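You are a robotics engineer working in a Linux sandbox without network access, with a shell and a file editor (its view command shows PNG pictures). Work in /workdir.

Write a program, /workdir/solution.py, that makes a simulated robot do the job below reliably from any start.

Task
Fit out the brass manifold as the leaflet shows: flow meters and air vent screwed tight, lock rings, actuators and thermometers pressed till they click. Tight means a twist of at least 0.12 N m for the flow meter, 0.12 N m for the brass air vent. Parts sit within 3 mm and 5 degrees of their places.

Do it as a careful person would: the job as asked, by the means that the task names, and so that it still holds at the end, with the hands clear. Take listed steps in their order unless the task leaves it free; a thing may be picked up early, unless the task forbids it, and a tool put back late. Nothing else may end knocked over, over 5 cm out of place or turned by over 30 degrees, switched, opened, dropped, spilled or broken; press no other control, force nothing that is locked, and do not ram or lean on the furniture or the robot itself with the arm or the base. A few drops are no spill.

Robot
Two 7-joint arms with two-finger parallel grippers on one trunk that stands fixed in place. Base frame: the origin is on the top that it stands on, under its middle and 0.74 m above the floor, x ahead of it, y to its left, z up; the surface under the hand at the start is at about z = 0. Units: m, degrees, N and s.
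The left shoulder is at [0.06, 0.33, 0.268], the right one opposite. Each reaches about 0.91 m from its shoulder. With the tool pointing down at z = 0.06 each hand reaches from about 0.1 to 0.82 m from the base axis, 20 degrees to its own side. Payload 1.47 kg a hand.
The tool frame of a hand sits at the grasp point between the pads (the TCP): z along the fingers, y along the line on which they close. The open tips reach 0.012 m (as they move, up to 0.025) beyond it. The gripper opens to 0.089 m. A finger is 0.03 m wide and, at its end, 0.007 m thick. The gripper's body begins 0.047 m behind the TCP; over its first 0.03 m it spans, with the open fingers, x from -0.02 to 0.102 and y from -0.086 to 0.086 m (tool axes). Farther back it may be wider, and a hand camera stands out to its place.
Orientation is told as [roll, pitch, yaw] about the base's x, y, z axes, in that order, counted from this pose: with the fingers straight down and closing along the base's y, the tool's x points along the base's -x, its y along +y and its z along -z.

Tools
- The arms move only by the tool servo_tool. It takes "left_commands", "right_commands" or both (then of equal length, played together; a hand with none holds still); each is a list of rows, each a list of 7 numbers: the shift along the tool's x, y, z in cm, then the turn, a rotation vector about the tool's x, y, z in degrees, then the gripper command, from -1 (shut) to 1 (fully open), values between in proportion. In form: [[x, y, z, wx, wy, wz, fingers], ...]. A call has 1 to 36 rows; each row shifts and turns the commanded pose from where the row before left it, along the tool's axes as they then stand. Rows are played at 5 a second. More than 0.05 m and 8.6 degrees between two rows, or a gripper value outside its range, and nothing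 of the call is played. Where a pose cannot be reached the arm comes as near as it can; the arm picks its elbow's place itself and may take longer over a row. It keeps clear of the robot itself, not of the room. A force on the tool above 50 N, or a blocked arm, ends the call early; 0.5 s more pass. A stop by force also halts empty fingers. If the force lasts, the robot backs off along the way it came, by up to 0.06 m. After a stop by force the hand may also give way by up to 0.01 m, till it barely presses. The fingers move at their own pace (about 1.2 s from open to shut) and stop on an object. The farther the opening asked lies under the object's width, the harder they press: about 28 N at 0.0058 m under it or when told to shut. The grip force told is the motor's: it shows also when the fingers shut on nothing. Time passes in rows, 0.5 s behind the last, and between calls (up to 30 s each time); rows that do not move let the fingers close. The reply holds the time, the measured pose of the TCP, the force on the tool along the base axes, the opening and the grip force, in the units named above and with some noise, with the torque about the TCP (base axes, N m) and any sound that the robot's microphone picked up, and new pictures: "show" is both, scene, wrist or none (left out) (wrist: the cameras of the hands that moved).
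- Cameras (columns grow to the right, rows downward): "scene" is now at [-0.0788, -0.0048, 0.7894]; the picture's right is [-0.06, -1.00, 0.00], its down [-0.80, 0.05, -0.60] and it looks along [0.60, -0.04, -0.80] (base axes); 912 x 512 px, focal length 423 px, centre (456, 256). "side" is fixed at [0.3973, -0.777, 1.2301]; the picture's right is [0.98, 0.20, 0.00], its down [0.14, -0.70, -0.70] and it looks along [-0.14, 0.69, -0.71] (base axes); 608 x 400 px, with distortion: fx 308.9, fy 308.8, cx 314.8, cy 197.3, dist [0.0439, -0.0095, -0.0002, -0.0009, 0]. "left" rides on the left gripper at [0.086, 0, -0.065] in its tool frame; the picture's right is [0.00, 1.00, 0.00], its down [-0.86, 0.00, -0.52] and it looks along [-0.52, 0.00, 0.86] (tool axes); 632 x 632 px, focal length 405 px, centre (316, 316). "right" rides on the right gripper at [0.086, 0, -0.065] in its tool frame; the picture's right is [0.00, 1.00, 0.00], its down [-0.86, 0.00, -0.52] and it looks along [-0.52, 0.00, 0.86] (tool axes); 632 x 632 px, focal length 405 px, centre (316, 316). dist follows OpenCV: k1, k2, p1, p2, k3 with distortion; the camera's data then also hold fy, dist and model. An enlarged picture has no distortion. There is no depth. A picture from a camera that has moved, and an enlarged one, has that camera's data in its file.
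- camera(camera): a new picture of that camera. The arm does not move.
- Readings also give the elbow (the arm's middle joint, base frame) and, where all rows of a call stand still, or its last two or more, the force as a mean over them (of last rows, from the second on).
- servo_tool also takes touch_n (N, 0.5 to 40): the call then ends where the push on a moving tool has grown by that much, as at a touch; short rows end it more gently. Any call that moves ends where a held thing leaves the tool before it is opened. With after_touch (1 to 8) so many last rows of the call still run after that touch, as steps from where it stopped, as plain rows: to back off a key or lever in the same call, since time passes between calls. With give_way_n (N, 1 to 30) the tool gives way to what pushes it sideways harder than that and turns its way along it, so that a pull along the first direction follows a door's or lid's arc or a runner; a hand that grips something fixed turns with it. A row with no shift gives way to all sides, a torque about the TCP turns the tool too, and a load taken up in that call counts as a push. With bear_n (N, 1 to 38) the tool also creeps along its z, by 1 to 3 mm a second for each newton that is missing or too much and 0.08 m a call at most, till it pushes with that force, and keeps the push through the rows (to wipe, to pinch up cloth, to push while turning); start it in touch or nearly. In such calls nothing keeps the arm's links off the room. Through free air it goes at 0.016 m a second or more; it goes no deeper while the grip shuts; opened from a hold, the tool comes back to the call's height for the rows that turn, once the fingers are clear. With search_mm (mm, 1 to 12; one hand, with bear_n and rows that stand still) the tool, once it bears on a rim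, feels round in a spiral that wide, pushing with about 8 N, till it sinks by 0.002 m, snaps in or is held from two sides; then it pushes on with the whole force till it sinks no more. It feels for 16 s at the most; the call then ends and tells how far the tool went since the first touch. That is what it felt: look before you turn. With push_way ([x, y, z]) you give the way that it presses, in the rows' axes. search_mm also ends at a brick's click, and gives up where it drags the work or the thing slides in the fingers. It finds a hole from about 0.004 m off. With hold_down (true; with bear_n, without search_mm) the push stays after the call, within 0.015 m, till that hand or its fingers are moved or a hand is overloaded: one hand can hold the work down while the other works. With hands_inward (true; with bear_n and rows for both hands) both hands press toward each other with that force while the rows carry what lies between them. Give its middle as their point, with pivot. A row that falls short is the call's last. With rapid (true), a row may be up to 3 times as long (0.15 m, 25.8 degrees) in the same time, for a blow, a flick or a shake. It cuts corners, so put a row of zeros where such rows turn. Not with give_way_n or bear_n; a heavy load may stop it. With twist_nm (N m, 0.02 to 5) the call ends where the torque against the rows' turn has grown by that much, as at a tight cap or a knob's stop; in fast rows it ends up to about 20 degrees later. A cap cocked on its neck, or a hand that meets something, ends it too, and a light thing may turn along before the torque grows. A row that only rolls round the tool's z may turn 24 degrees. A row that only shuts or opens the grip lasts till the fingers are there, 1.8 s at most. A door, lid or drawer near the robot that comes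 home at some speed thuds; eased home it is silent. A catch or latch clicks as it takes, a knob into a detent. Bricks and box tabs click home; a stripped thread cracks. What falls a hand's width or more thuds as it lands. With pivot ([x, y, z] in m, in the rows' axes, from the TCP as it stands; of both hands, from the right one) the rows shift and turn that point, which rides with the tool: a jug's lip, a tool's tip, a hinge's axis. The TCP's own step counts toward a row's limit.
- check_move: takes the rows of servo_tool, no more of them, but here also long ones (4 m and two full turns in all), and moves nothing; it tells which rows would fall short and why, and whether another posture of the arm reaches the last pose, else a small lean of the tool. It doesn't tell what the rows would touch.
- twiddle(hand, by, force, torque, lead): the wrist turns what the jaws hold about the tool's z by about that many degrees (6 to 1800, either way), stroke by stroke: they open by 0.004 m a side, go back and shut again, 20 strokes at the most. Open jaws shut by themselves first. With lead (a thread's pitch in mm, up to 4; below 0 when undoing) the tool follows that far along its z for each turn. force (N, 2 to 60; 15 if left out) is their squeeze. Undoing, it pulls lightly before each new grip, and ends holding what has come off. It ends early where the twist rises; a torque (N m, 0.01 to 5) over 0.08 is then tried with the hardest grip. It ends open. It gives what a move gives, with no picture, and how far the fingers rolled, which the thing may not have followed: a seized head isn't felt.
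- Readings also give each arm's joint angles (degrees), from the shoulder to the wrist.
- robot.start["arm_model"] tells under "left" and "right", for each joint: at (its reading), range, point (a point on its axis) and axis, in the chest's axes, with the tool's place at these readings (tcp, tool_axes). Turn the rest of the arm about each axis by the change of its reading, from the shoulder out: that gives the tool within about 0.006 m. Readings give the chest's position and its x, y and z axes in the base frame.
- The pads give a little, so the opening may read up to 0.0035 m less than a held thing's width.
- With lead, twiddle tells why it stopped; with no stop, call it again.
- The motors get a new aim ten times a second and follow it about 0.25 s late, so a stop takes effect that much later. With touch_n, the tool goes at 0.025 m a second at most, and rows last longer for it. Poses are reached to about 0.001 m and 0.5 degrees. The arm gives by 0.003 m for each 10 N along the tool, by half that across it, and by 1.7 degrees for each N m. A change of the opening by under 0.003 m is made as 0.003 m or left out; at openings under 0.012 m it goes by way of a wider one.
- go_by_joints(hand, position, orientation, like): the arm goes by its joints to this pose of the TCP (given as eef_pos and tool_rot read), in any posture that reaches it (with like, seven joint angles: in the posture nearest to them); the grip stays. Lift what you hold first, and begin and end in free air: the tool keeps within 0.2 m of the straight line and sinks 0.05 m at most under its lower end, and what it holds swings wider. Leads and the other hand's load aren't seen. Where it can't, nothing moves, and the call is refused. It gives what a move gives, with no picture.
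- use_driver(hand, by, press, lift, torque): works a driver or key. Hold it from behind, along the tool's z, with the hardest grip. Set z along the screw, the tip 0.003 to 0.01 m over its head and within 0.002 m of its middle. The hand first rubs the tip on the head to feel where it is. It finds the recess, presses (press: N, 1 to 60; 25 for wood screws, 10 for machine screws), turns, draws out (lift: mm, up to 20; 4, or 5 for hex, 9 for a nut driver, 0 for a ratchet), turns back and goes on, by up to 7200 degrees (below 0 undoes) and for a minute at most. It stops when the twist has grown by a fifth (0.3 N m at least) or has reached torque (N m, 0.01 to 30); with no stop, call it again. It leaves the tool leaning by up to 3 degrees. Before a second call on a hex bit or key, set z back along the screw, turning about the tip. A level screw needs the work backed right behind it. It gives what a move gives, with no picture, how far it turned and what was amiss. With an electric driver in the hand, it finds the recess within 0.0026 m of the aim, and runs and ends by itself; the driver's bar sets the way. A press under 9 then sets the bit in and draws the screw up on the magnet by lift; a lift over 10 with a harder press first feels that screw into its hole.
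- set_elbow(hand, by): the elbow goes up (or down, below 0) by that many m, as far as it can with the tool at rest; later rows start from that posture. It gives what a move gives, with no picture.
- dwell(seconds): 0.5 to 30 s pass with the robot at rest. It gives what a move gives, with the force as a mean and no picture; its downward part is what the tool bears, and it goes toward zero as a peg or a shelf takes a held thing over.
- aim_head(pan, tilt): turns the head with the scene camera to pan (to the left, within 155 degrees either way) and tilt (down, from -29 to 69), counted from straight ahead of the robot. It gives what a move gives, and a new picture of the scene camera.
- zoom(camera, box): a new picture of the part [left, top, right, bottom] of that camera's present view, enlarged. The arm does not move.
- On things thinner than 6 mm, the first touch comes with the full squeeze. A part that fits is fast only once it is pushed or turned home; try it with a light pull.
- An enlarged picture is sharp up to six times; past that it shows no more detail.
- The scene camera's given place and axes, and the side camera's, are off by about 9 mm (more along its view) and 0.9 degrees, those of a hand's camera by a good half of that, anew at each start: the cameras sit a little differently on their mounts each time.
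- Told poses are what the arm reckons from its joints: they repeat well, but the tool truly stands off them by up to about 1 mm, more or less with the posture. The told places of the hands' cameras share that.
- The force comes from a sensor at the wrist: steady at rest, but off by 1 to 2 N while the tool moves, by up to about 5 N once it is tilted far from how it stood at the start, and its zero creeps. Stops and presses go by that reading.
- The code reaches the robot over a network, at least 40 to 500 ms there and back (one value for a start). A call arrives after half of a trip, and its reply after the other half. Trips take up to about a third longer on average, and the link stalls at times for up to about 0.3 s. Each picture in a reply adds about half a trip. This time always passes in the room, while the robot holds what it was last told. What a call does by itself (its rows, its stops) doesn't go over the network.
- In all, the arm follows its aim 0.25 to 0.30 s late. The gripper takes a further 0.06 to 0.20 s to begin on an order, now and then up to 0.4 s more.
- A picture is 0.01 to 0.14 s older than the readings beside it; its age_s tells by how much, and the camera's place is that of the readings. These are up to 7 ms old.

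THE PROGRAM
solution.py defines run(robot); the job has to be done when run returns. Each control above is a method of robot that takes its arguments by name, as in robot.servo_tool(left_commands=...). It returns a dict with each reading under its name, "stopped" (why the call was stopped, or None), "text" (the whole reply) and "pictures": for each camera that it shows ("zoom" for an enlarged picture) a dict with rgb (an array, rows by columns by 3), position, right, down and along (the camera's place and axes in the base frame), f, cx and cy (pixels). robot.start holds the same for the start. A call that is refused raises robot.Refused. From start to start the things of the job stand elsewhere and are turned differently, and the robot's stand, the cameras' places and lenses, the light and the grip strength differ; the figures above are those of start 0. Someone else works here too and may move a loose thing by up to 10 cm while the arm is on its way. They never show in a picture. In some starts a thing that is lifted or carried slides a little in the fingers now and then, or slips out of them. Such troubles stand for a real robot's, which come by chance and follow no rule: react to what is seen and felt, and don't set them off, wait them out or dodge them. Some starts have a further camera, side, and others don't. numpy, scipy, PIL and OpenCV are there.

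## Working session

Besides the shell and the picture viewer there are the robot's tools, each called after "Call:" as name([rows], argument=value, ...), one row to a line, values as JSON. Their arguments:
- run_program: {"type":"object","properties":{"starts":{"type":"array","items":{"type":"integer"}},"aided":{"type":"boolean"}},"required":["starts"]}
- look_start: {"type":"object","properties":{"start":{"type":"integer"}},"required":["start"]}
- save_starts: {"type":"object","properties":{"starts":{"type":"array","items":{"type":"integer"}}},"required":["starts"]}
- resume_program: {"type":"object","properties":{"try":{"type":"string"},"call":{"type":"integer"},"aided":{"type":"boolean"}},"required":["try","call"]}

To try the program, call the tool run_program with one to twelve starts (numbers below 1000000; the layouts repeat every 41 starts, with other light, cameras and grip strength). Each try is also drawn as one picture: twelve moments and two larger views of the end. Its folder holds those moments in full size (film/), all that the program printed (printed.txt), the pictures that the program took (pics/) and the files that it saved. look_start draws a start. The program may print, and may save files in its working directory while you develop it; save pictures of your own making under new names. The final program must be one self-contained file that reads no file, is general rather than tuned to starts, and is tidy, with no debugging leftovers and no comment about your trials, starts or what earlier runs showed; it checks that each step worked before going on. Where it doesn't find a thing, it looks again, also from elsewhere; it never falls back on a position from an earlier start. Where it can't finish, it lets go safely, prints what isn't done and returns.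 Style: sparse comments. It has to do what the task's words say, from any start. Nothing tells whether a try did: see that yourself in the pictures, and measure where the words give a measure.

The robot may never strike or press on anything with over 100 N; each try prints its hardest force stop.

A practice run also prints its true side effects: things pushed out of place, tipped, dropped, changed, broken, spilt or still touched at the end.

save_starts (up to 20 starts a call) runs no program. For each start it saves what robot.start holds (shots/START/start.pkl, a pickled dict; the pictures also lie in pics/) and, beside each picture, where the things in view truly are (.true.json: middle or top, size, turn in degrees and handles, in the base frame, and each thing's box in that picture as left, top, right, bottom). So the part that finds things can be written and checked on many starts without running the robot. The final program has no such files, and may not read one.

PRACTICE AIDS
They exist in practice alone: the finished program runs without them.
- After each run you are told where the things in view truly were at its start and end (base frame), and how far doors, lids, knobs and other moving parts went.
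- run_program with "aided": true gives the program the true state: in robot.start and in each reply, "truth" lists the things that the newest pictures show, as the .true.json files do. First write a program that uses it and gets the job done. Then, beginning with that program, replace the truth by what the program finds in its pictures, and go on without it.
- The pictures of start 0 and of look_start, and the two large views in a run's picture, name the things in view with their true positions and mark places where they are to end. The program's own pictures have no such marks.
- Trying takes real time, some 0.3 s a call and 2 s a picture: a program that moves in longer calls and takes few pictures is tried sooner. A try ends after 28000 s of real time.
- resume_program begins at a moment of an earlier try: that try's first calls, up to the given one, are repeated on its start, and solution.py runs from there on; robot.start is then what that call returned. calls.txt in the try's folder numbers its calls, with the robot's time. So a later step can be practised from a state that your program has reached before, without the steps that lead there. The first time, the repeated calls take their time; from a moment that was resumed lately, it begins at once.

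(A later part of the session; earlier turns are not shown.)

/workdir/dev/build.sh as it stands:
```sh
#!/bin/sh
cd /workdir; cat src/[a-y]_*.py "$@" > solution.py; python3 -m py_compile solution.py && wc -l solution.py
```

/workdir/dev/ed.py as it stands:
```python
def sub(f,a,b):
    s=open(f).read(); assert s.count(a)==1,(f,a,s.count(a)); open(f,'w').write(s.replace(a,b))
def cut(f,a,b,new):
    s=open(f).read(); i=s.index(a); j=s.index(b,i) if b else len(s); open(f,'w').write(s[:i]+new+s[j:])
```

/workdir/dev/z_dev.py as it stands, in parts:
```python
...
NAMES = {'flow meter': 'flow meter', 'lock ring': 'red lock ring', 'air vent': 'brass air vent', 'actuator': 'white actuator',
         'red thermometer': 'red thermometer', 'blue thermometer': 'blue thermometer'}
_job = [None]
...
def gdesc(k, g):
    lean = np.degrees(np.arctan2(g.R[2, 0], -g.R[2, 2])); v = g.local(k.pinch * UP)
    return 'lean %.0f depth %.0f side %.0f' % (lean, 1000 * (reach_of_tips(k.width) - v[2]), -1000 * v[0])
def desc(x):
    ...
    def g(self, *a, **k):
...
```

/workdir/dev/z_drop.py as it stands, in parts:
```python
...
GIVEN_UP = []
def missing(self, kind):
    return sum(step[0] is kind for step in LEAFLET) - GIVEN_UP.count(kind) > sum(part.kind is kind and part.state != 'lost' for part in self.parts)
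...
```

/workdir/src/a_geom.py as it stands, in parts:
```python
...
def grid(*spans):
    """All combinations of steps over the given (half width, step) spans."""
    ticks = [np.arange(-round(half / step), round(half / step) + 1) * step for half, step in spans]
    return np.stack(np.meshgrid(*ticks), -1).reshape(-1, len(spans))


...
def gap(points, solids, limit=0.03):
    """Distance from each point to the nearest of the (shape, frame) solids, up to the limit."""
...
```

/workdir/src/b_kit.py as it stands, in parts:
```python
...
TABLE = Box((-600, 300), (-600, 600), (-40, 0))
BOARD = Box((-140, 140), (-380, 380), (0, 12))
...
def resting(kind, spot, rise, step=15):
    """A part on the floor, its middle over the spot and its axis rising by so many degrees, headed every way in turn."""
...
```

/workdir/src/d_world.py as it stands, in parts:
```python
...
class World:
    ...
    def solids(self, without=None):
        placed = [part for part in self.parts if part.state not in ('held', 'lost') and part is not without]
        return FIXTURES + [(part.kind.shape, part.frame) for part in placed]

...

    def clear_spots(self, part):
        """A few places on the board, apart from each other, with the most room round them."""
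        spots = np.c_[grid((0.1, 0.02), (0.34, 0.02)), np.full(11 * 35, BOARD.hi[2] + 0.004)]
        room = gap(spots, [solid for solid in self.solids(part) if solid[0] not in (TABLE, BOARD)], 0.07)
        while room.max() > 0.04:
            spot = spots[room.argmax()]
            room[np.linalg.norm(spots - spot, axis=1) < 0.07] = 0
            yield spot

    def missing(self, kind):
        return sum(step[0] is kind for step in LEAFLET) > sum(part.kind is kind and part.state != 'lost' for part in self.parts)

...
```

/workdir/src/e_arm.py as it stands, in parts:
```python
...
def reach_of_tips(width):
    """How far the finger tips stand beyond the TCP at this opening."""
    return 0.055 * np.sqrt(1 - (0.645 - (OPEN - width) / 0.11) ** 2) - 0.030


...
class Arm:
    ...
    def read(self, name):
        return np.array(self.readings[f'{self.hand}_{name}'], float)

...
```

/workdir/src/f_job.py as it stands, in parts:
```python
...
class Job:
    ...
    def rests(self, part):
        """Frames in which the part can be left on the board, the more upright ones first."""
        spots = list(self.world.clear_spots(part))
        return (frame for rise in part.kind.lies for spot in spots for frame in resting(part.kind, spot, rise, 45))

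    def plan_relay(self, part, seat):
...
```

```bash
cd /workdir && python3 - <<'E'
exec(open('dev/ed.py').read())
A,B,C,D,Ee,F=['src/'+n+'.py' for n in ('a_geom','b_kit','c_view','d_world','e_arm','f_job')]
cut(D,'    def clear_spots','    def missing','''    def clear_spots(self, part):
        """A few places on the board, apart from each other, with the most room round them."""
        spots = np.c_[grid((0.09, 0.01), (0.32, 0.01)), np.full(19 * 65, BOARD.hi[2] + 0.004)]
        room = gap(spots, [solid for solid in self.solids(part) if solid[0] not in (TABLE, BOARD)], 0.07)
        room = np.minimum(room, (BOARD.hi - np.abs(spots))[:, :2].min(1))
        while room.max() > 0.035:
            spot = spots[room.argmax()]
            room[np.linalg.norm(spots - spot, axis=1) < 0.07] = 0
            yield spot

''')
sub(F,'''        spots = list(self.world.clear_spots(part))
        return (frame for rise in part.kind.lies for spot in spots for frame in resting(part.kind, spot, rise, 45))
''','''        spots, others = list(self.world.clear_spots(part)), [s for s in self.world.solids(part) if s[0] not in (TABLE, BOARD)]
        frames = (frame for rise in part.kind.lies for spot in spots for frame in resting(part.kind, spot, rise, 45))
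        return (frame for frame in frames if gap(frame(part.kind.shape.hull), others).min() > 0.003)
''')
sub('dev/z_drop.py','goes=5)','goes=7)')
sub('dev/z_dev.py',"    return 'lean %.0f depth %.0f side %.0f' % (lean, 1000 * (reach_of_tips(k.width) - v[2]), -1000 * v[0])","    return 'lean %.0f w%.0f%s' % (lean, 1000 * g.width, ' ends' * int(abs(g.R[2, 1]) > 0.7))")
E
export OMP_NUM_THREADS=1; sed -i 's/^def gdesc.*/def gdesc(k,g):/' dev/p1.py; (timeout 500 python3 dev/p1.py > /tmp/p1.txt 2>&1 & timeout 500 python3 dev/p3.py 1 15 23 27 1 > /tmp/p3b.txt 2>&1; wait); cat /tmp/p3b.txt | cut -c1-160; awk '{printf "%s|", $0} /therm.*blue|blue/ {print ""}' /tmp/p1.txt | sed 's/  */ /g; s/depth //g; s/side //g; s/swing //g; s/thermometer//g' | cut -c1-900; dev/build.sh dev/z_dev.py dev/z_drop.py
```

```text
 1 0 flow meter [  10. -126.   29.] t98 head -177 RELAY left w25 lean -90 tool t159 [-12.   0.] to t93 [-114.  276.   26.] 38s
15 10 flow meter [  16. -177.   24.] t95 head -139 RELAY right w25 lean -90 tool t159 [  0. -12.] to t93 [-66. 276.  26.] 11s
23 32 flow meter [ -37. -164.   24.] t90 head  147 RELAY left w25 lean -90 tool t180 [  0. -24.] to t93 [-90. 265.  26.] 27s
27 32 actuator   [-165.  164.   21.] t90 head  105 RELAY right w43 lean 101 tool t168 [0. 0.] to t90 [-97. 220.  33.] 12s
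[0.47 0. 0. ]| flow meter right lean 0 6 -0 0.014 15 3 0.4s ['left', 'right']| flow meter right lean 0 6 -0 0.014 7 -3 0.4s ['left', 'right']| flow meter right lean 0 6 -0 0.014 -1 2 0.4s ['left', 'right']| lock ring right lean 0 6 -0 0.014 -4 3 0.5s (0, 'left')| lock ring right lean 0 6 -0 0.014 -3 -3 0.6s (0, 'left')| lock ring right lean 0 6 -0 0.014 -3 2 0.5s (0, 'left')| air vent right lean 0 6 -0 0.014 3 -1 0.4s ['left', 'right']| actuator left lean 0 6 -0 0.014 -3 -1 0.3s (0, 'left')| actuator left lean 0 6 -0 0.014 4 -35 0.3s (0, 'left')| actuator left lean 0 6 -0 0.014 2 -39 0.3s (0, 'left')| red  left lean 0 6 -0 0.014 2 1 0.3s (0, 'left')| blue  left lean 0 6 -0 0.014 2 4 0.3s (0, 'left')|
[0.57 0. 0. ]| flow meter right lean 0 6 -0 0.014 18 0 0.4s ['left', 'right']| flow meter right lean 0 6 -0 0.014 10 4 0.4s ['left', 'right']| flow meter right lean 0 6 -0 0.014 1 8 0.4s ['left', 'right']| lock ring right lean 0 6 -0 0.014 -3 0 0.5s (0, 'left')| lock ring right lean 0 6 -0 0.014 -3 4 0.5s (0, 'left')| lock ring right lean 0 6 -0 0.014 -2 8 0.5s (0, 'left')| air vent right lean 0 6 -0 0.014 -3 -4 0.3s ['left', 'right']| actuator left lean 0 6 -0 0.014 4 4 0.3s (0, 'right')| actuator left lean 0 6 -0 0.014 2 -40 0.4s (0, 'left')| actuator left lean 0 6 -0 0.014 0 -44 0.4s (0, 'left')| red  left lean 0 6 -0 0.014 1 4 0.3s (0, 'left')| blue  left lean 11 6 0 0.014 2 -2 0.5s (0, 'right')|
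[0.67 0. 0. ]| flow meter right lean 0 6 -0 0.014 20 -4 0.4s ['left', 'right']| flow meter right lean 0 6 -0 0.014 11 9 0.5s ['left', 'right']| flow meter right lean 11 6 0 0.014 2 3 0.6s ['left', 'right']| lock ring right lean 0 6 -0 0.014 -3 -4 0.5s (0, 'left')| lock ring right lean 0 6 -0 0.014 -2 9 0.6s (0, 'left')| lock ring right lean 0 6 -3 0.014 -2 3 1.3s (0, 'left')| air vent right lean 11 6 0 0.014 -1 1 0.5s ['left']| actuator left lean 23 6 -0 0.014 21 -10 0.7s (24, 'left')| actuator left lean 23 6 -0 0.014 -0 -44 0.7s (24, 'left')| actuator left lean 11 6 0 0.014 -1 -47 0.6s (24, 'left')| red  left lean 11 6 0 0.014 1 -1 0.5s (0, 'right')| blue  left lean 34 6 -0 0.014 -39 -26 1.3s (12, 'right')|
[0.474 0.262 0. ]| flow meter left lean 0 6 -0 0.014 9 -3 0.4s ['left', 'right']| flow meter left lean 0 6 -0 0.014 4 1 0.4s ['left', 'right']| flow meter left lean 0 6 -0 0.014 -0 4 0.4s ['left', 'right']| lock ring left lean 0 6 -0 0.014 3 -3 0.5s (0, 'left')| lock ring left lean 11 3 -0 0.014 -2 1 0.6s (0, 'left')| lock ring left lean 11 3 -0 0.014 3 4 0.6s (0, 'left')| air vent left lean 0 6 -0 0.014 5 -0 0.3s ['left']| actuator left lean 11 6 0 0.014 -117 3 2.2s (0, 'left')| actuator left lean 0 6 -0 0.014 5 -21 0.3s (0, 'left')| actuator left lean 0 6 -0 0.014 -1 -26 0.3s (0, 'left')| red  left lean 0 6 -0 0.014 5 -3 0.3s (0, 'left')| blue  left lean 0 6 -0 0.014 6 -3 0.3s (0, 'left')|
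1637 solution.py
```

Call:
run_program(starts=[1,11,14,36], aided=true)

```text
start 1: the program ran to its end; ended at 274 s after 76 calls; force stops 0; side effects: flow meter is still touched; picture: runs/013_start1/film.png
truly, at the start (base frame, m): red lock ring middle [0.65, -0.305, 0.019], turned 90.0 degrees; flow meter middle [0.66, -0.23, 0.05], turned 90.0 degrees; flow meter middle [0.6, -0.23, 0.05], turned 90.0 degrees; white actuator middle [0.495, 0.225, 0.039], turned 90.0 degrees; red lock ring middle [0.585, -0.305, 0.019], turned 90.0 degrees; red lock ring middle [0.52, -0.305, 0.019], turned 90.0 degrees; brass air vent middle [0.48, -0.23, 0.047], turned 90.0 degrees; flow meter middle [0.54, -0.23, 0.05], turned 90.0 degrees; white actuator middle [0.655, 0.225, 0.039], turned 90.0 degrees; red thermometer middle [0.64, 0.315, 0.036], turned 90.0 degrees; white actuator middle [0.575, 0.225, 0.039], turned 90.0 degrees; blue thermometer middle [0.56, 0.315, 0.036], turned 90.0 degrees; manifold leaflet middle [0.247, -0.038, 0.133], turned 83.0 degrees; brass manifold middle [0.57, -0.003, 0.061], turned 90.0 degrees; manifold kit board middle [0.57, 0.0, 0.019], turned 90.0 degrees
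truly, at the end (base frame, m): red lock ring middle [0.65, -0.305, 0.019], turned 90.0 degrees; flow meter middle [0.66, -0.23, 0.05], turned 90.0 degrees; flow meter middle [0.42, -0.379, 0.372], turned 69.0 degrees; white actuator middle [0.495, 0.225, 0.039], turned 90.0 degrees; red lock ring middle [0.585, -0.305, 0.019], turned 90.0 degrees; red lock ring middle [0.52, -0.305, 0.019], turned 90.0 degrees; brass air vent middle [0.48, -0.23, 0.047], turned 90.0 degrees; flow meter middle [0.513, 0.041, 0.109], turned -165.0 degrees; white actuator middle [0.655, 0.225, 0.039], turned 90.0 degrees; red thermometer middle [0.64, 0.315, 0.036], turned 90.0 degrees; white actuator middle [0.575, 0.225, 0.039], turned 90.0 degrees; blue thermometer middle [0.56, 0.315, 0.036], turned 90.0 degrees
Setback: there is no room to put the flow meter down.
Setback: there is no room to put the flow meter down.
Setback: there is no room to put the flow meter down.
Setback: there is no room to put the flow meter down.
Setback: there is no room to put the flow meter down.
Setback: there is no room to put the flow meter down.
Setback: there is no room to put the flow meter down.
Setback: there is no room to put the flow meter down.
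Setback: there is no room to put the flow meter down.
Setback: there is no room to put the flow meter down.
Setback: there is no room to put the flow meter down.
Setback: there is no room to put the flow meter down.
Setback: there is no room to put the flow meter down.
Setback: there is no room to put the flow meter down.
Setback: there is no room to put the flow meter down.
Setback: there is no room to put the flow meter down.
Setback: there is no room to put the flow meter down.
Setback: there is no room to put the flow meter down.
Setback: there is no room to put the flow meter down.
Setback: there is no room to put the flow meter down.
Setback: there is no room to put the flow meter down.
Setback: there is no room to put the flow meter down.
Setback: there is no room to put the flow meter down.
Setback: there is no room to put the flow meter down.
Setback: there is no room to put the flow meter down.
Setback: there is no room to put the flow meter down.
Setback: there is no room to put the flow meter down.
Setback: there is no room to put the flow meter down.
Setback: there is no room to put the flow meter down.
Setback: there is no room to put the flow meter down.
Setback: there is no room to put the flow meter down.
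Setback: there is no room to put the flow meter down.
Setback: there is no room to put the flow meter down.
Setback: there is no room to put the flow meter down.
Setback: there is no room to put the flow meter down.
Setback: there is no room to put the flow meter down.
Setback: there is no room to put the flow meter down.
Setback: there is no room to put the flow meter down.
Setback: there is no room to put the flow meter down.
Setback: there is no room to put the flow meter down.
Setback: there is no room to put the flow meter down.
Setback: there is no room to put the flow meter down.
Setback: there is no room to put the flow meter down.
Setback: there is no room to put the flow meter down.
Setback: there is no room to put the flow meter down.
Setback: there is no room to put the flow meter down.
t 273.9 cpu 111

start 11: the program ran to its end; ended at 2470 s after 751 calls; force stops 0; side effects: flow meter on the floor; picture: runs/013_start11/film.png
truly, at the start (base frame, m): red lock ring middle [0.65, -0.305, 0.019], turned 90.0 degrees; flow meter middle [0.66, -0.23, 0.05], turned 90.0 degrees; flow meter middle [0.6, -0.23, 0.05], turned 90.0 degrees; white actuator middle [0.495, 0.225, 0.039], turned 90.0 degrees; red lock ring middle [0.585, -0.305, 0.019], turned 90.0 degrees; red lock ring middle [0.52, -0.305, 0.019], turned 90.0 degrees; brass air vent middle [0.48, -0.23, 0.047], turned 90.0 degrees; flow meter middle [0.54, -0.23, 0.05], turned 90.0 degrees; white actuator middle [0.655, 0.225, 0.039], turned 90.0 degrees; red thermometer middle [0.64, 0.315, 0.036], turned 90.0 degrees; white actuator middle [0.575, 0.225, 0.039], turned 90.0 degrees; blue thermometer middle [0.56, 0.315, 0.036], turned 90.0 degrees; manifold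 leaflet middle [0.248, -0.053, 0.133], turned 81.0 degrees; brass manifold middle [0.57, -0.004, 0.061], turned 90.0 degrees; manifold kit board middle [0.57, 0.0, 0.019], turned 90.0 degrees
truly, at the end (base frame, m): red lock ring middle [0.65, -0.305, 0.019], turned 90.0 degrees; flow meter middle [0.842, -0.279, -0.728], turned 136.0 degrees; flow meter middle [0.515, 0.05, 0.125], turned 122.0 degrees; white actuator middle [0.625, -0.05, 0.122], turned 68.0 degrees; red lock ring middle [0.515, 0.0, 0.124], turned 64.0 degrees; red lock ring middle [0.515, 0.05, 0.124], turned -120.0 degrees; brass air vent middle [0.515, 0.116, 0.122], turned 151.0 degrees; flow meter middle [0.515, 0.0, 0.125], turned 109.0 degrees; white actuator middle [0.582, 0.131, 0.037], turned -177.0 degrees; red thermometer middle [0.515, -0.117, 0.107], turned 159.0 degrees; white actuator middle [0.625, 0.0, 0.122], turned 2.0 degrees; blue thermometer middle [0.568, 0.042, 0.032], turned 2.0 degrees
Setback: deliberate drop.
Setback: deliberate drop.
Setback: the flow meter had to be laid anew.
Setback: the flow meter is no longer where it was.
Setback: no flow meter is to be found that a hand can take.
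Setback: deliberate drop.
Setback: the lock ring is no longer where it was.
Setback: deliberate drop.
Setback: the lock ring can not be brought to its place in this grip.
Setback: the lock ring is no longer where it was.
Setback: deliberate drop.
Setback: deliberate drop.
Setback: deliberate drop.
Setback: deliberate drop.
Setback: the finger tips missed the actuator.
Setback: the finger tips missed the actuator.
Setback: the finger tips missed the actuator.
Setback: the finger tips missed the actuator.
Setback: the finger tips missed the actuator.
Setback: the finger tips missed the actuator.
Setback: deliberate drop.
Setback: deliberate drop.
Setback: no blue thermometer is to be found that a hand can take.
t 2469.5 cpu 1548

start 14: the program ran to its end; ended at 2099 s after 803 calls; force stops 0; side effects: actuator on the floor; air vent was dropped, not set down; actuator was dropped, not set down; actuator was dropped, not set down; picture: runs/013_start14/film.png
truly, at the start (base frame, m): red lock ring middle [0.55, -0.305, 0.019], turned 90.0 degrees; flow meter middle [0.56, -0.23, 0.05], turned 90.0 degrees; flow meter middle [0.5, -0.23, 0.05], turned 90.0 degrees; white actuator middle [0.395, 0.225, 0.039], turned 90.0 degrees; red lock ring middle [0.485, -0.305, 0.019], turned 90.0 degrees; red lock ring middle [0.42, -0.305, 0.019], turned 90.0 degrees; brass air vent middle [0.38, -0.23, 0.047], turned 90.0 degrees; flow meter middle [0.44, -0.23, 0.05], turned 90.0 degrees; white actuator middle [0.555, 0.225, 0.039], turned 90.0 degrees; red thermometer middle [0.54, 0.315, 0.036], turned 90.0 degrees; white actuator middle [0.475, 0.225, 0.039], turned 90.0 degrees; blue thermometer middle [0.46, 0.315, 0.036], turned 90.0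 degrees; manifold leaflet middle [0.19, -0.023, 0.133], turned 96.0 degrees; brass manifold middle [0.47, -0.004, 0.061], turned 90.0 degrees; manifold kit board middle [0.47, 0.0, 0.019], turned 90.0 degrees
truly, at the end (base frame, m): red lock ring middle [0.415, -0.001, 0.124], turned 122.0 degrees; flow meter middle [0.415, -0.001, 0.125], turned -167.0 degrees; flow meter middle [0.415, 0.049, 0.125], turned 124.0 degrees; white actuator middle [0.525, -0.05, 0.122], turned -85.0 degrees; red lock ring middle [0.461, -0.126, 0.023], turned 109.0 degrees; red lock ring middle [0.415, 0.049, 0.124], turned 142.0 degrees; brass air vent middle [0.316, -0.085, 0.025], turned 111.0 degrees; flow meter middle [0.415, -0.051, 0.125], turned 173.0 degrees; white actuator middle [0.525, 0.05, 0.122], turned 43.0 degrees; red thermometer middle [0.415, -0.117, 0.107], turned 40.0 degrees; white actuator middle [1.161, -0.597, -0.719], turned -107.0 degrees; blue thermometer middle [0.525, -0.116, 0.107], turned -147.0 degrees
Setback: deliberate drop.
Setback: deliberate drop.
Setback: the flow meter can not be brought to its place in this grip.
Setback: deliberate drop.
Setback: the flow meter had to be laid anew.
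Setback: deliberate drop.
Setback: the lock ring is no longer where it was.
Setback: deliberate drop.
Setback: no lock ring is to be found that a hand can take.
Setback: no lock ring is to be found that a hand can take.
Setback: deliberate drop.
Setback: the air vent did not come tight.
Setback: the air vent did not come tight.
Setback: the air vent did not come tight.
Setback: the air vent did not come tight.
Setback: the air vent did not come tight.
Setback: the air vent did not come tight.
Setback: deliberate drop.
Setback: the actuator is no longer where it was.
Setback: deliberate drop.
Setback: the actuator is no longer where it was.
Setback: the finger tips missed the actuator.
Setback: the finger tips missed the actuator.
Setback: the finger tips missed the actuator.
Setback: the finger tips missed the actuator.
Setback: the finger tips missed the actuator.
Setback: deliberate drop.
Setback: deliberate drop.
Setback: deliberate drop.
Setback: the blue thermometer had to be laid anew.
Setback: the blue thermometer is no longer where it was.
t 2098.8 cpu 531

start 36: the program ran to its end; ended at 1435 s after 589 calls; force stops 0; side effects: none; picture: runs/013_start36/film.png
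truly, at the start (base frame, m): red lock ring middle [0.55, -0.305, 0.019], turned 90.0 degrees; flow meter middle [0.56, -0.23, 0.05], turned 90.0 degrees; flow meter middle [0.5, -0.23, 0.05], turned 90.0 degrees; white actuator middle [0.395, 0.225, 0.039], turned 90.0 degrees; red lock ring middle [0.485, -0.305, 0.019], turned 90.0 degrees; red lock ring middle [0.42, -0.305, 0.019], turned 90.0 degrees; brass air vent middle [0.38, -0.23, 0.047], turned 90.0 degrees; flow meter middle [0.44, -0.23, 0.05], turned 90.0 degrees; white actuator middle [0.555, 0.225, 0.039], turned 90.0 degrees; red thermometer middle [0.54, 0.315, 0.036], turned 90.0 degrees; white actuator middle [0.475, 0.225, 0.039], turned 90.0 degrees; blue thermometer middle [0.46, 0.315, 0.036], turned 90.0 degrees; brass manifold middle [0.47, -0.003, 0.061], turned 90.0 degrees; manifold kit board middle [0.47, 0.0, 0.019], turned 90.0 degrees; manifold leaflet middle [0.183, 0.034, 0.133], turned 83.0 degrees
truly, at the end (base frame, m): red lock ring middle [0.414, 0.0, 0.124], turned 154.0 degrees; flow meter middle [0.414, 0.0, 0.125], turned -155.0 degrees; flow meter middle [0.414, 0.05, 0.125], turned 103.0 degrees; white actuator middle [0.453, 0.038, 0.037], turned -4.0 degrees; red lock ring middle [0.524, -0.172, 0.019], turned 40.0 degrees; red lock ring middle [0.414, 0.05, 0.124], turned 68.0 degrees; brass air vent middle [0.343, 0.011, 0.03], turned -82.0 degrees; flow meter middle [0.453, -0.194, 0.024], turned -112.0 degrees; white actuator middle [0.524, -0.001, 0.122], turned 23.0 degrees; red thermometer middle [0.414, -0.116, 0.107], turned 127.0 degrees; white actuator middle [0.524, -0.051, 0.122], turned 60.0 degrees; blue thermometer middle [0.479, 0.273, 0.028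], turned -91.0 degrees
Setback: deliberate drop.
Setback: deliberate drop.
Setback: the right arm does not reach.
Setback: the flow meter is no longer where it was.
Setback: the flow meter had to be laid anew.
Setback: the flow meter is no longer where it was.
Setback: deliberate drop.
Setback: the flow meter did not come tight.
Setback: the flow meter did not come tight.
Setback: the flow meter did not come tight.
Setback: the flow meter did not come tight.
Setback: the flow meter did not come tight.
Setback: the flow meter did not come tight.
Setback: deliberate drop.
Setback: the lock ring is no longer where it was.
Setback: deliberate drop.
Setback: deliberate drop.
Setback: no air vent is to be found that a hand can take.
Setback: deliberate drop.
Setback: deliberate drop.
Setback: no actuator is to be found that a hand can take.
Setback: no actuator is to be found that a hand can take.
Setback: deliberate drop.
Setback: deliberate drop.
Setback: no blue thermometer is to be found that a hand can take.
t 1435.2 cpu 438
```

```bash
cd /workdir; F='servo\|VIEW\|== align\|== fit\|go_by'; grep -v "$F" runs/013_start1/log.txt | awk '$1>90' | head -24 | cut -c1-170; echo; awk '$1>255' runs/013_start1/log.txt | head -12 | sed 's/ q \[[^]]*\]//' | cut -c1-170; for s in 11 14 36; do echo "== $s"; grep "DROPPED\|RESULT" runs/013_start$s/log.txt | cut -c1-100 | tr -s ' ' | sed 's/DROPPED //; s/RESULT.* \(True\|False\)/=> \1/' | tr '\n' ' ' | sed 's/\(True\|False\)/\1\n/g'; done
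```

```text
 105.1 == insert [-55.   50.   97.5] t0
 111.1 DROPPED flow meter from [-56.  50. 123.] to [-57.  41. 109.] tilt 90
 111.1 SETBACK deliberate drop
 121.7 == in_seat 1.1s False sure 0.41 flow meter [-55.9  50.2 123.3] t0 true-believed [ -0.7  -9.8 -48.6] true tilt 90
 121.7 == search 1.6s flow meter rises=[90] sure 0.48 [-60.3  49.   97.5] t0 true-believed [  3.8  -8.4 -22.8] true tilt 90
 137.4 == in_seat 1.0s False sure 0.44 flow meter [-55.9  50.2 123.3] t0 true-believed [ -0.4  -9.5 -48.4] true tilt 90
 158.0 == in_seat 0.2s False sure 0.47 flow meter [-55.9  50.2 123.3] t0 true-believed [ -0.4  -9.5 -48.4] true tilt 90
 158.0 == follow 0.1s True actuator [ 86.3 224.2  12. ] t0 sure 0.69 true-believed [ 0.6 -0.2  1. ] true tilt 0
 181.9 == in_seat 0.2s False sure 0.52 flow meter [-55.9  50.2 123.3] t0 true-believed [ -0.4  -9.5 -48.4] true tilt 90
 204.8 == in_seat 0.8s False sure 0.39 flow meter [-55.9  50.2 123.3] t0 true-believed [ -0.2  -9.6 -48.2] true tilt 90
 204.8 == search 1.5s flow meter rises=[90] sure 0.54 [-73.7  65.1  16. ] t0 true-believed [ 17.8 -24.4  59.1] true tilt 90
 222.8 == in_seat 0.9s False sure 0.47 flow meter [-55.9  50.2 123.3] t0 true-believed [ -0.2  -9.  -48. ] true tilt 90
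 222.8 == search 1.6s flow meter rises=[90] sure 0.80 [-75.2  43.1  16. ] t0 true-believed [19.3 -1.8 59.3] true tilt 90
 222.8 == pick flow meter [  29.7 -230.3   15. ] t0 right [ 0.   0.  43.9] t180  [  29.8 -230.3   58.9] t180 lean 0 w26 open 40
 251.3 == insert [-55.   50.   97.5] t0
 256.6 == hold foot [0.2 0.1 0.4] turn [ 0.1  0.7 -0. ]
 258.5      >> stopped in row 4 (right hand): the force on the tool changed by as much as was asked; the commanded pose now l  
 258.5 SETBACK the right hand met something on its way down
 260.2 SETBACK there is no room to put the flow meter down
 260.2 SETBACK there is no room to put the flow meter down
 260.2 SETBACK there is no room to put the flow meter down
 260.2 SETBACK there is no room to put the flow meter down
 260.2 SETBACK there is no room to put the flow meter down
 260.2 RESULT flow meter False

 255.8   r servo 18  p [-55.7  50.6 169. ] F [-0.6 -0.2 -0.8] M0.00 w25.6 true-believed [-0.3  0.1 -0.9] tilt 0
 256.6   r servo 1  p [-55.6  49.8 168.9] F [-0.5  0.  -0.3] M0.00 w25.6 true-believed [-0.4 -0.1 -0.8] tilt 0
 256.6 VIEW 23 ['insert', 'bring', 'look_at_manifold']
 256.6 == align 0.1s [-0.1 -0.  -0. ] [-0.  0. -0.]
 256.6 == hold foot [0.2 0.1 0.4] turn [ 0.1  0.7 -0. ]
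 258.5   r servo 4 {'touch_n': 6} p [-53.9  50.1 160.8] F [-0.1 -0.2 -0.5] M-0.02 w25.6 true-believed [-0.  -0.1 -0.3] tilt 1
 258.5      >> stopped in row 4 (right hand): the force on the tool changed by as much as was asked; the commanded pose now l  
 258.5 SETBACK the right hand met something on its way down
 259.4   r servo 1  p [-54.9  49.6 168. ] F [-0.3 -0.1 -0.9] M-0.01 w25.6 true-believed [-0.   0.4  0.5] tilt 1
 260.2   r servo 1  p [-53.8  50.1 168.1] F [-0.3  0.  -0.6] M-0.01 w25.6 true-believed [-0.1 -0.1  0.4] tilt 1
 260.2 == fit flow meter [-55.   50.   97.5] t0
 260.2 SETBACK there is no room to put the flow meter down
== 11
 111.2 flow meter from [-54. 50. 123.] to [-104. 23. 25.] tilt 91  252.3 => True
  277.8 flow meter from [ 90. -231. 126.] to [ 272. -279. -728.] tilt 97 1373.0 => True
 1394.4 => False
 1452.8 lock ring from [-53. -62. 175.] to [-183. -68. 7.] tilt 0 1543.1 => True
 1593.8 lock ring from [ -48. -271. 175.] to [ -44. -270. 19.] tilt 0 1712.3 => True
 1737.9 air vent from [ -79. -119. 174.] to [-162. -185. 18.] tilt 87 1899.0 => True
 1918.6 actuator from [-76. 226. 175.] to [-79. 226. 39.] tilt 0 1978.3 => True
 2003.5 actuator from [ 34. 95. 175.] to [-98. 221. 33.] tilt 91 2079.2 => True
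 2103.9 actuator from [ 55. 50. 174.] to [-6. 83. 83.] tilt 180 2313.9 => False
 2338.4 red thermometer from [ 29. 177. 175.] to [ 37. 203. 25.] tilt 48 2407.1 => True
 2431.4 blue thermometer from [ 35. 17. 174.] to [-3. 41. 32.] tilt 180 2436.3 => False
 == 14
 111.5 flow meter from [-43. -76. 124.] to [ -29. -175. 24.] tilt 100  249.7 => True
  283.1 flow meter from [-55. -0. 175.] to [-155. 54. 17.] tilt 79  528.5 => True
  580.2 flow meter from [ -22. -141. 171.] to [ -15. -175. 25.] tilt 100  820.9 => True
  844.8 lock ring from [ -50. -305. 27.] to [ -50. -304. 19.] tilt 0  932.3 => True
  957.6 lock ring from [ -20. -152. 175.] to [ -10. -125. 23.] tilt 0 1071.8 => True
 1071.8 => False
 1129.6 air vent from [-68. -9. 174.] to [-155. -85. 25.] tilt 115 1235.2 => False
 1261.8 actuator from [ 6. 58. 176.] to [ 37. 167. 36.] tilt 99 1455.5 => True
 1491.4 actuator from [ 54. 0. 175.] to [ 716. -479. -720.] tilt 91 1711.5 => False
 1738.0 actuator from [ 84. 225. 125.] to [ 84. 226. 39.] tilt 0 1792.9 => True
 1818.4 red thermometer from [ 16. 130. 174.] to [ 21. 186. 25.] tilt 48 1899.2 => True
 1925.7 blue thermometer from [ 8. 199. 174.] to [-17. 134. 29.] tilt 48 2094.1 => True
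 == 36
 105.4 flow meter from [ -29. -231. 124.] to [ -9. -183. 24.] tilt 97  238.8 => True
  267.4 flow meter from [ 16. -115. 176.] to [ 2. -189. 25.] tilt 97  607.1 => True
  659.0 flow meter from [ -44. -193. 189.] to [ -17. -198. 24.] tilt 97  762.6 => False
  782.8 lock ring from [ -49. -305. 27.] to [ -49. -304. 20.] tilt 0  872.8 => True
  900.5 lock ring from [ -13. -182. 178.] to [ 56. -171. 20.] tilt 0  996.8 => True
 1022.9 air vent from [-63. 38. 177.] to [-126. 11. 30.] tilt 87 1032.8 => False
 1088.5 actuator from [ 19. 25. 178.] to [-16. 39. 37.] tilt 91 1172.6 => True
 1196.3 actuator from [ 84. 225. 178.] to [ 90. 231. 39.] tilt 0 1254.3 => True
 1254.3 => False
 1307.2 red thermometer from [ 21. 145. 178.] to [ 36. 224. 25.] tilt 48 1372.2 => True
 1397.5 blue thermometer from [ 15. 170. 179.] to [ 9. 274. 28.] tilt 180 1403.0 => False
 
```

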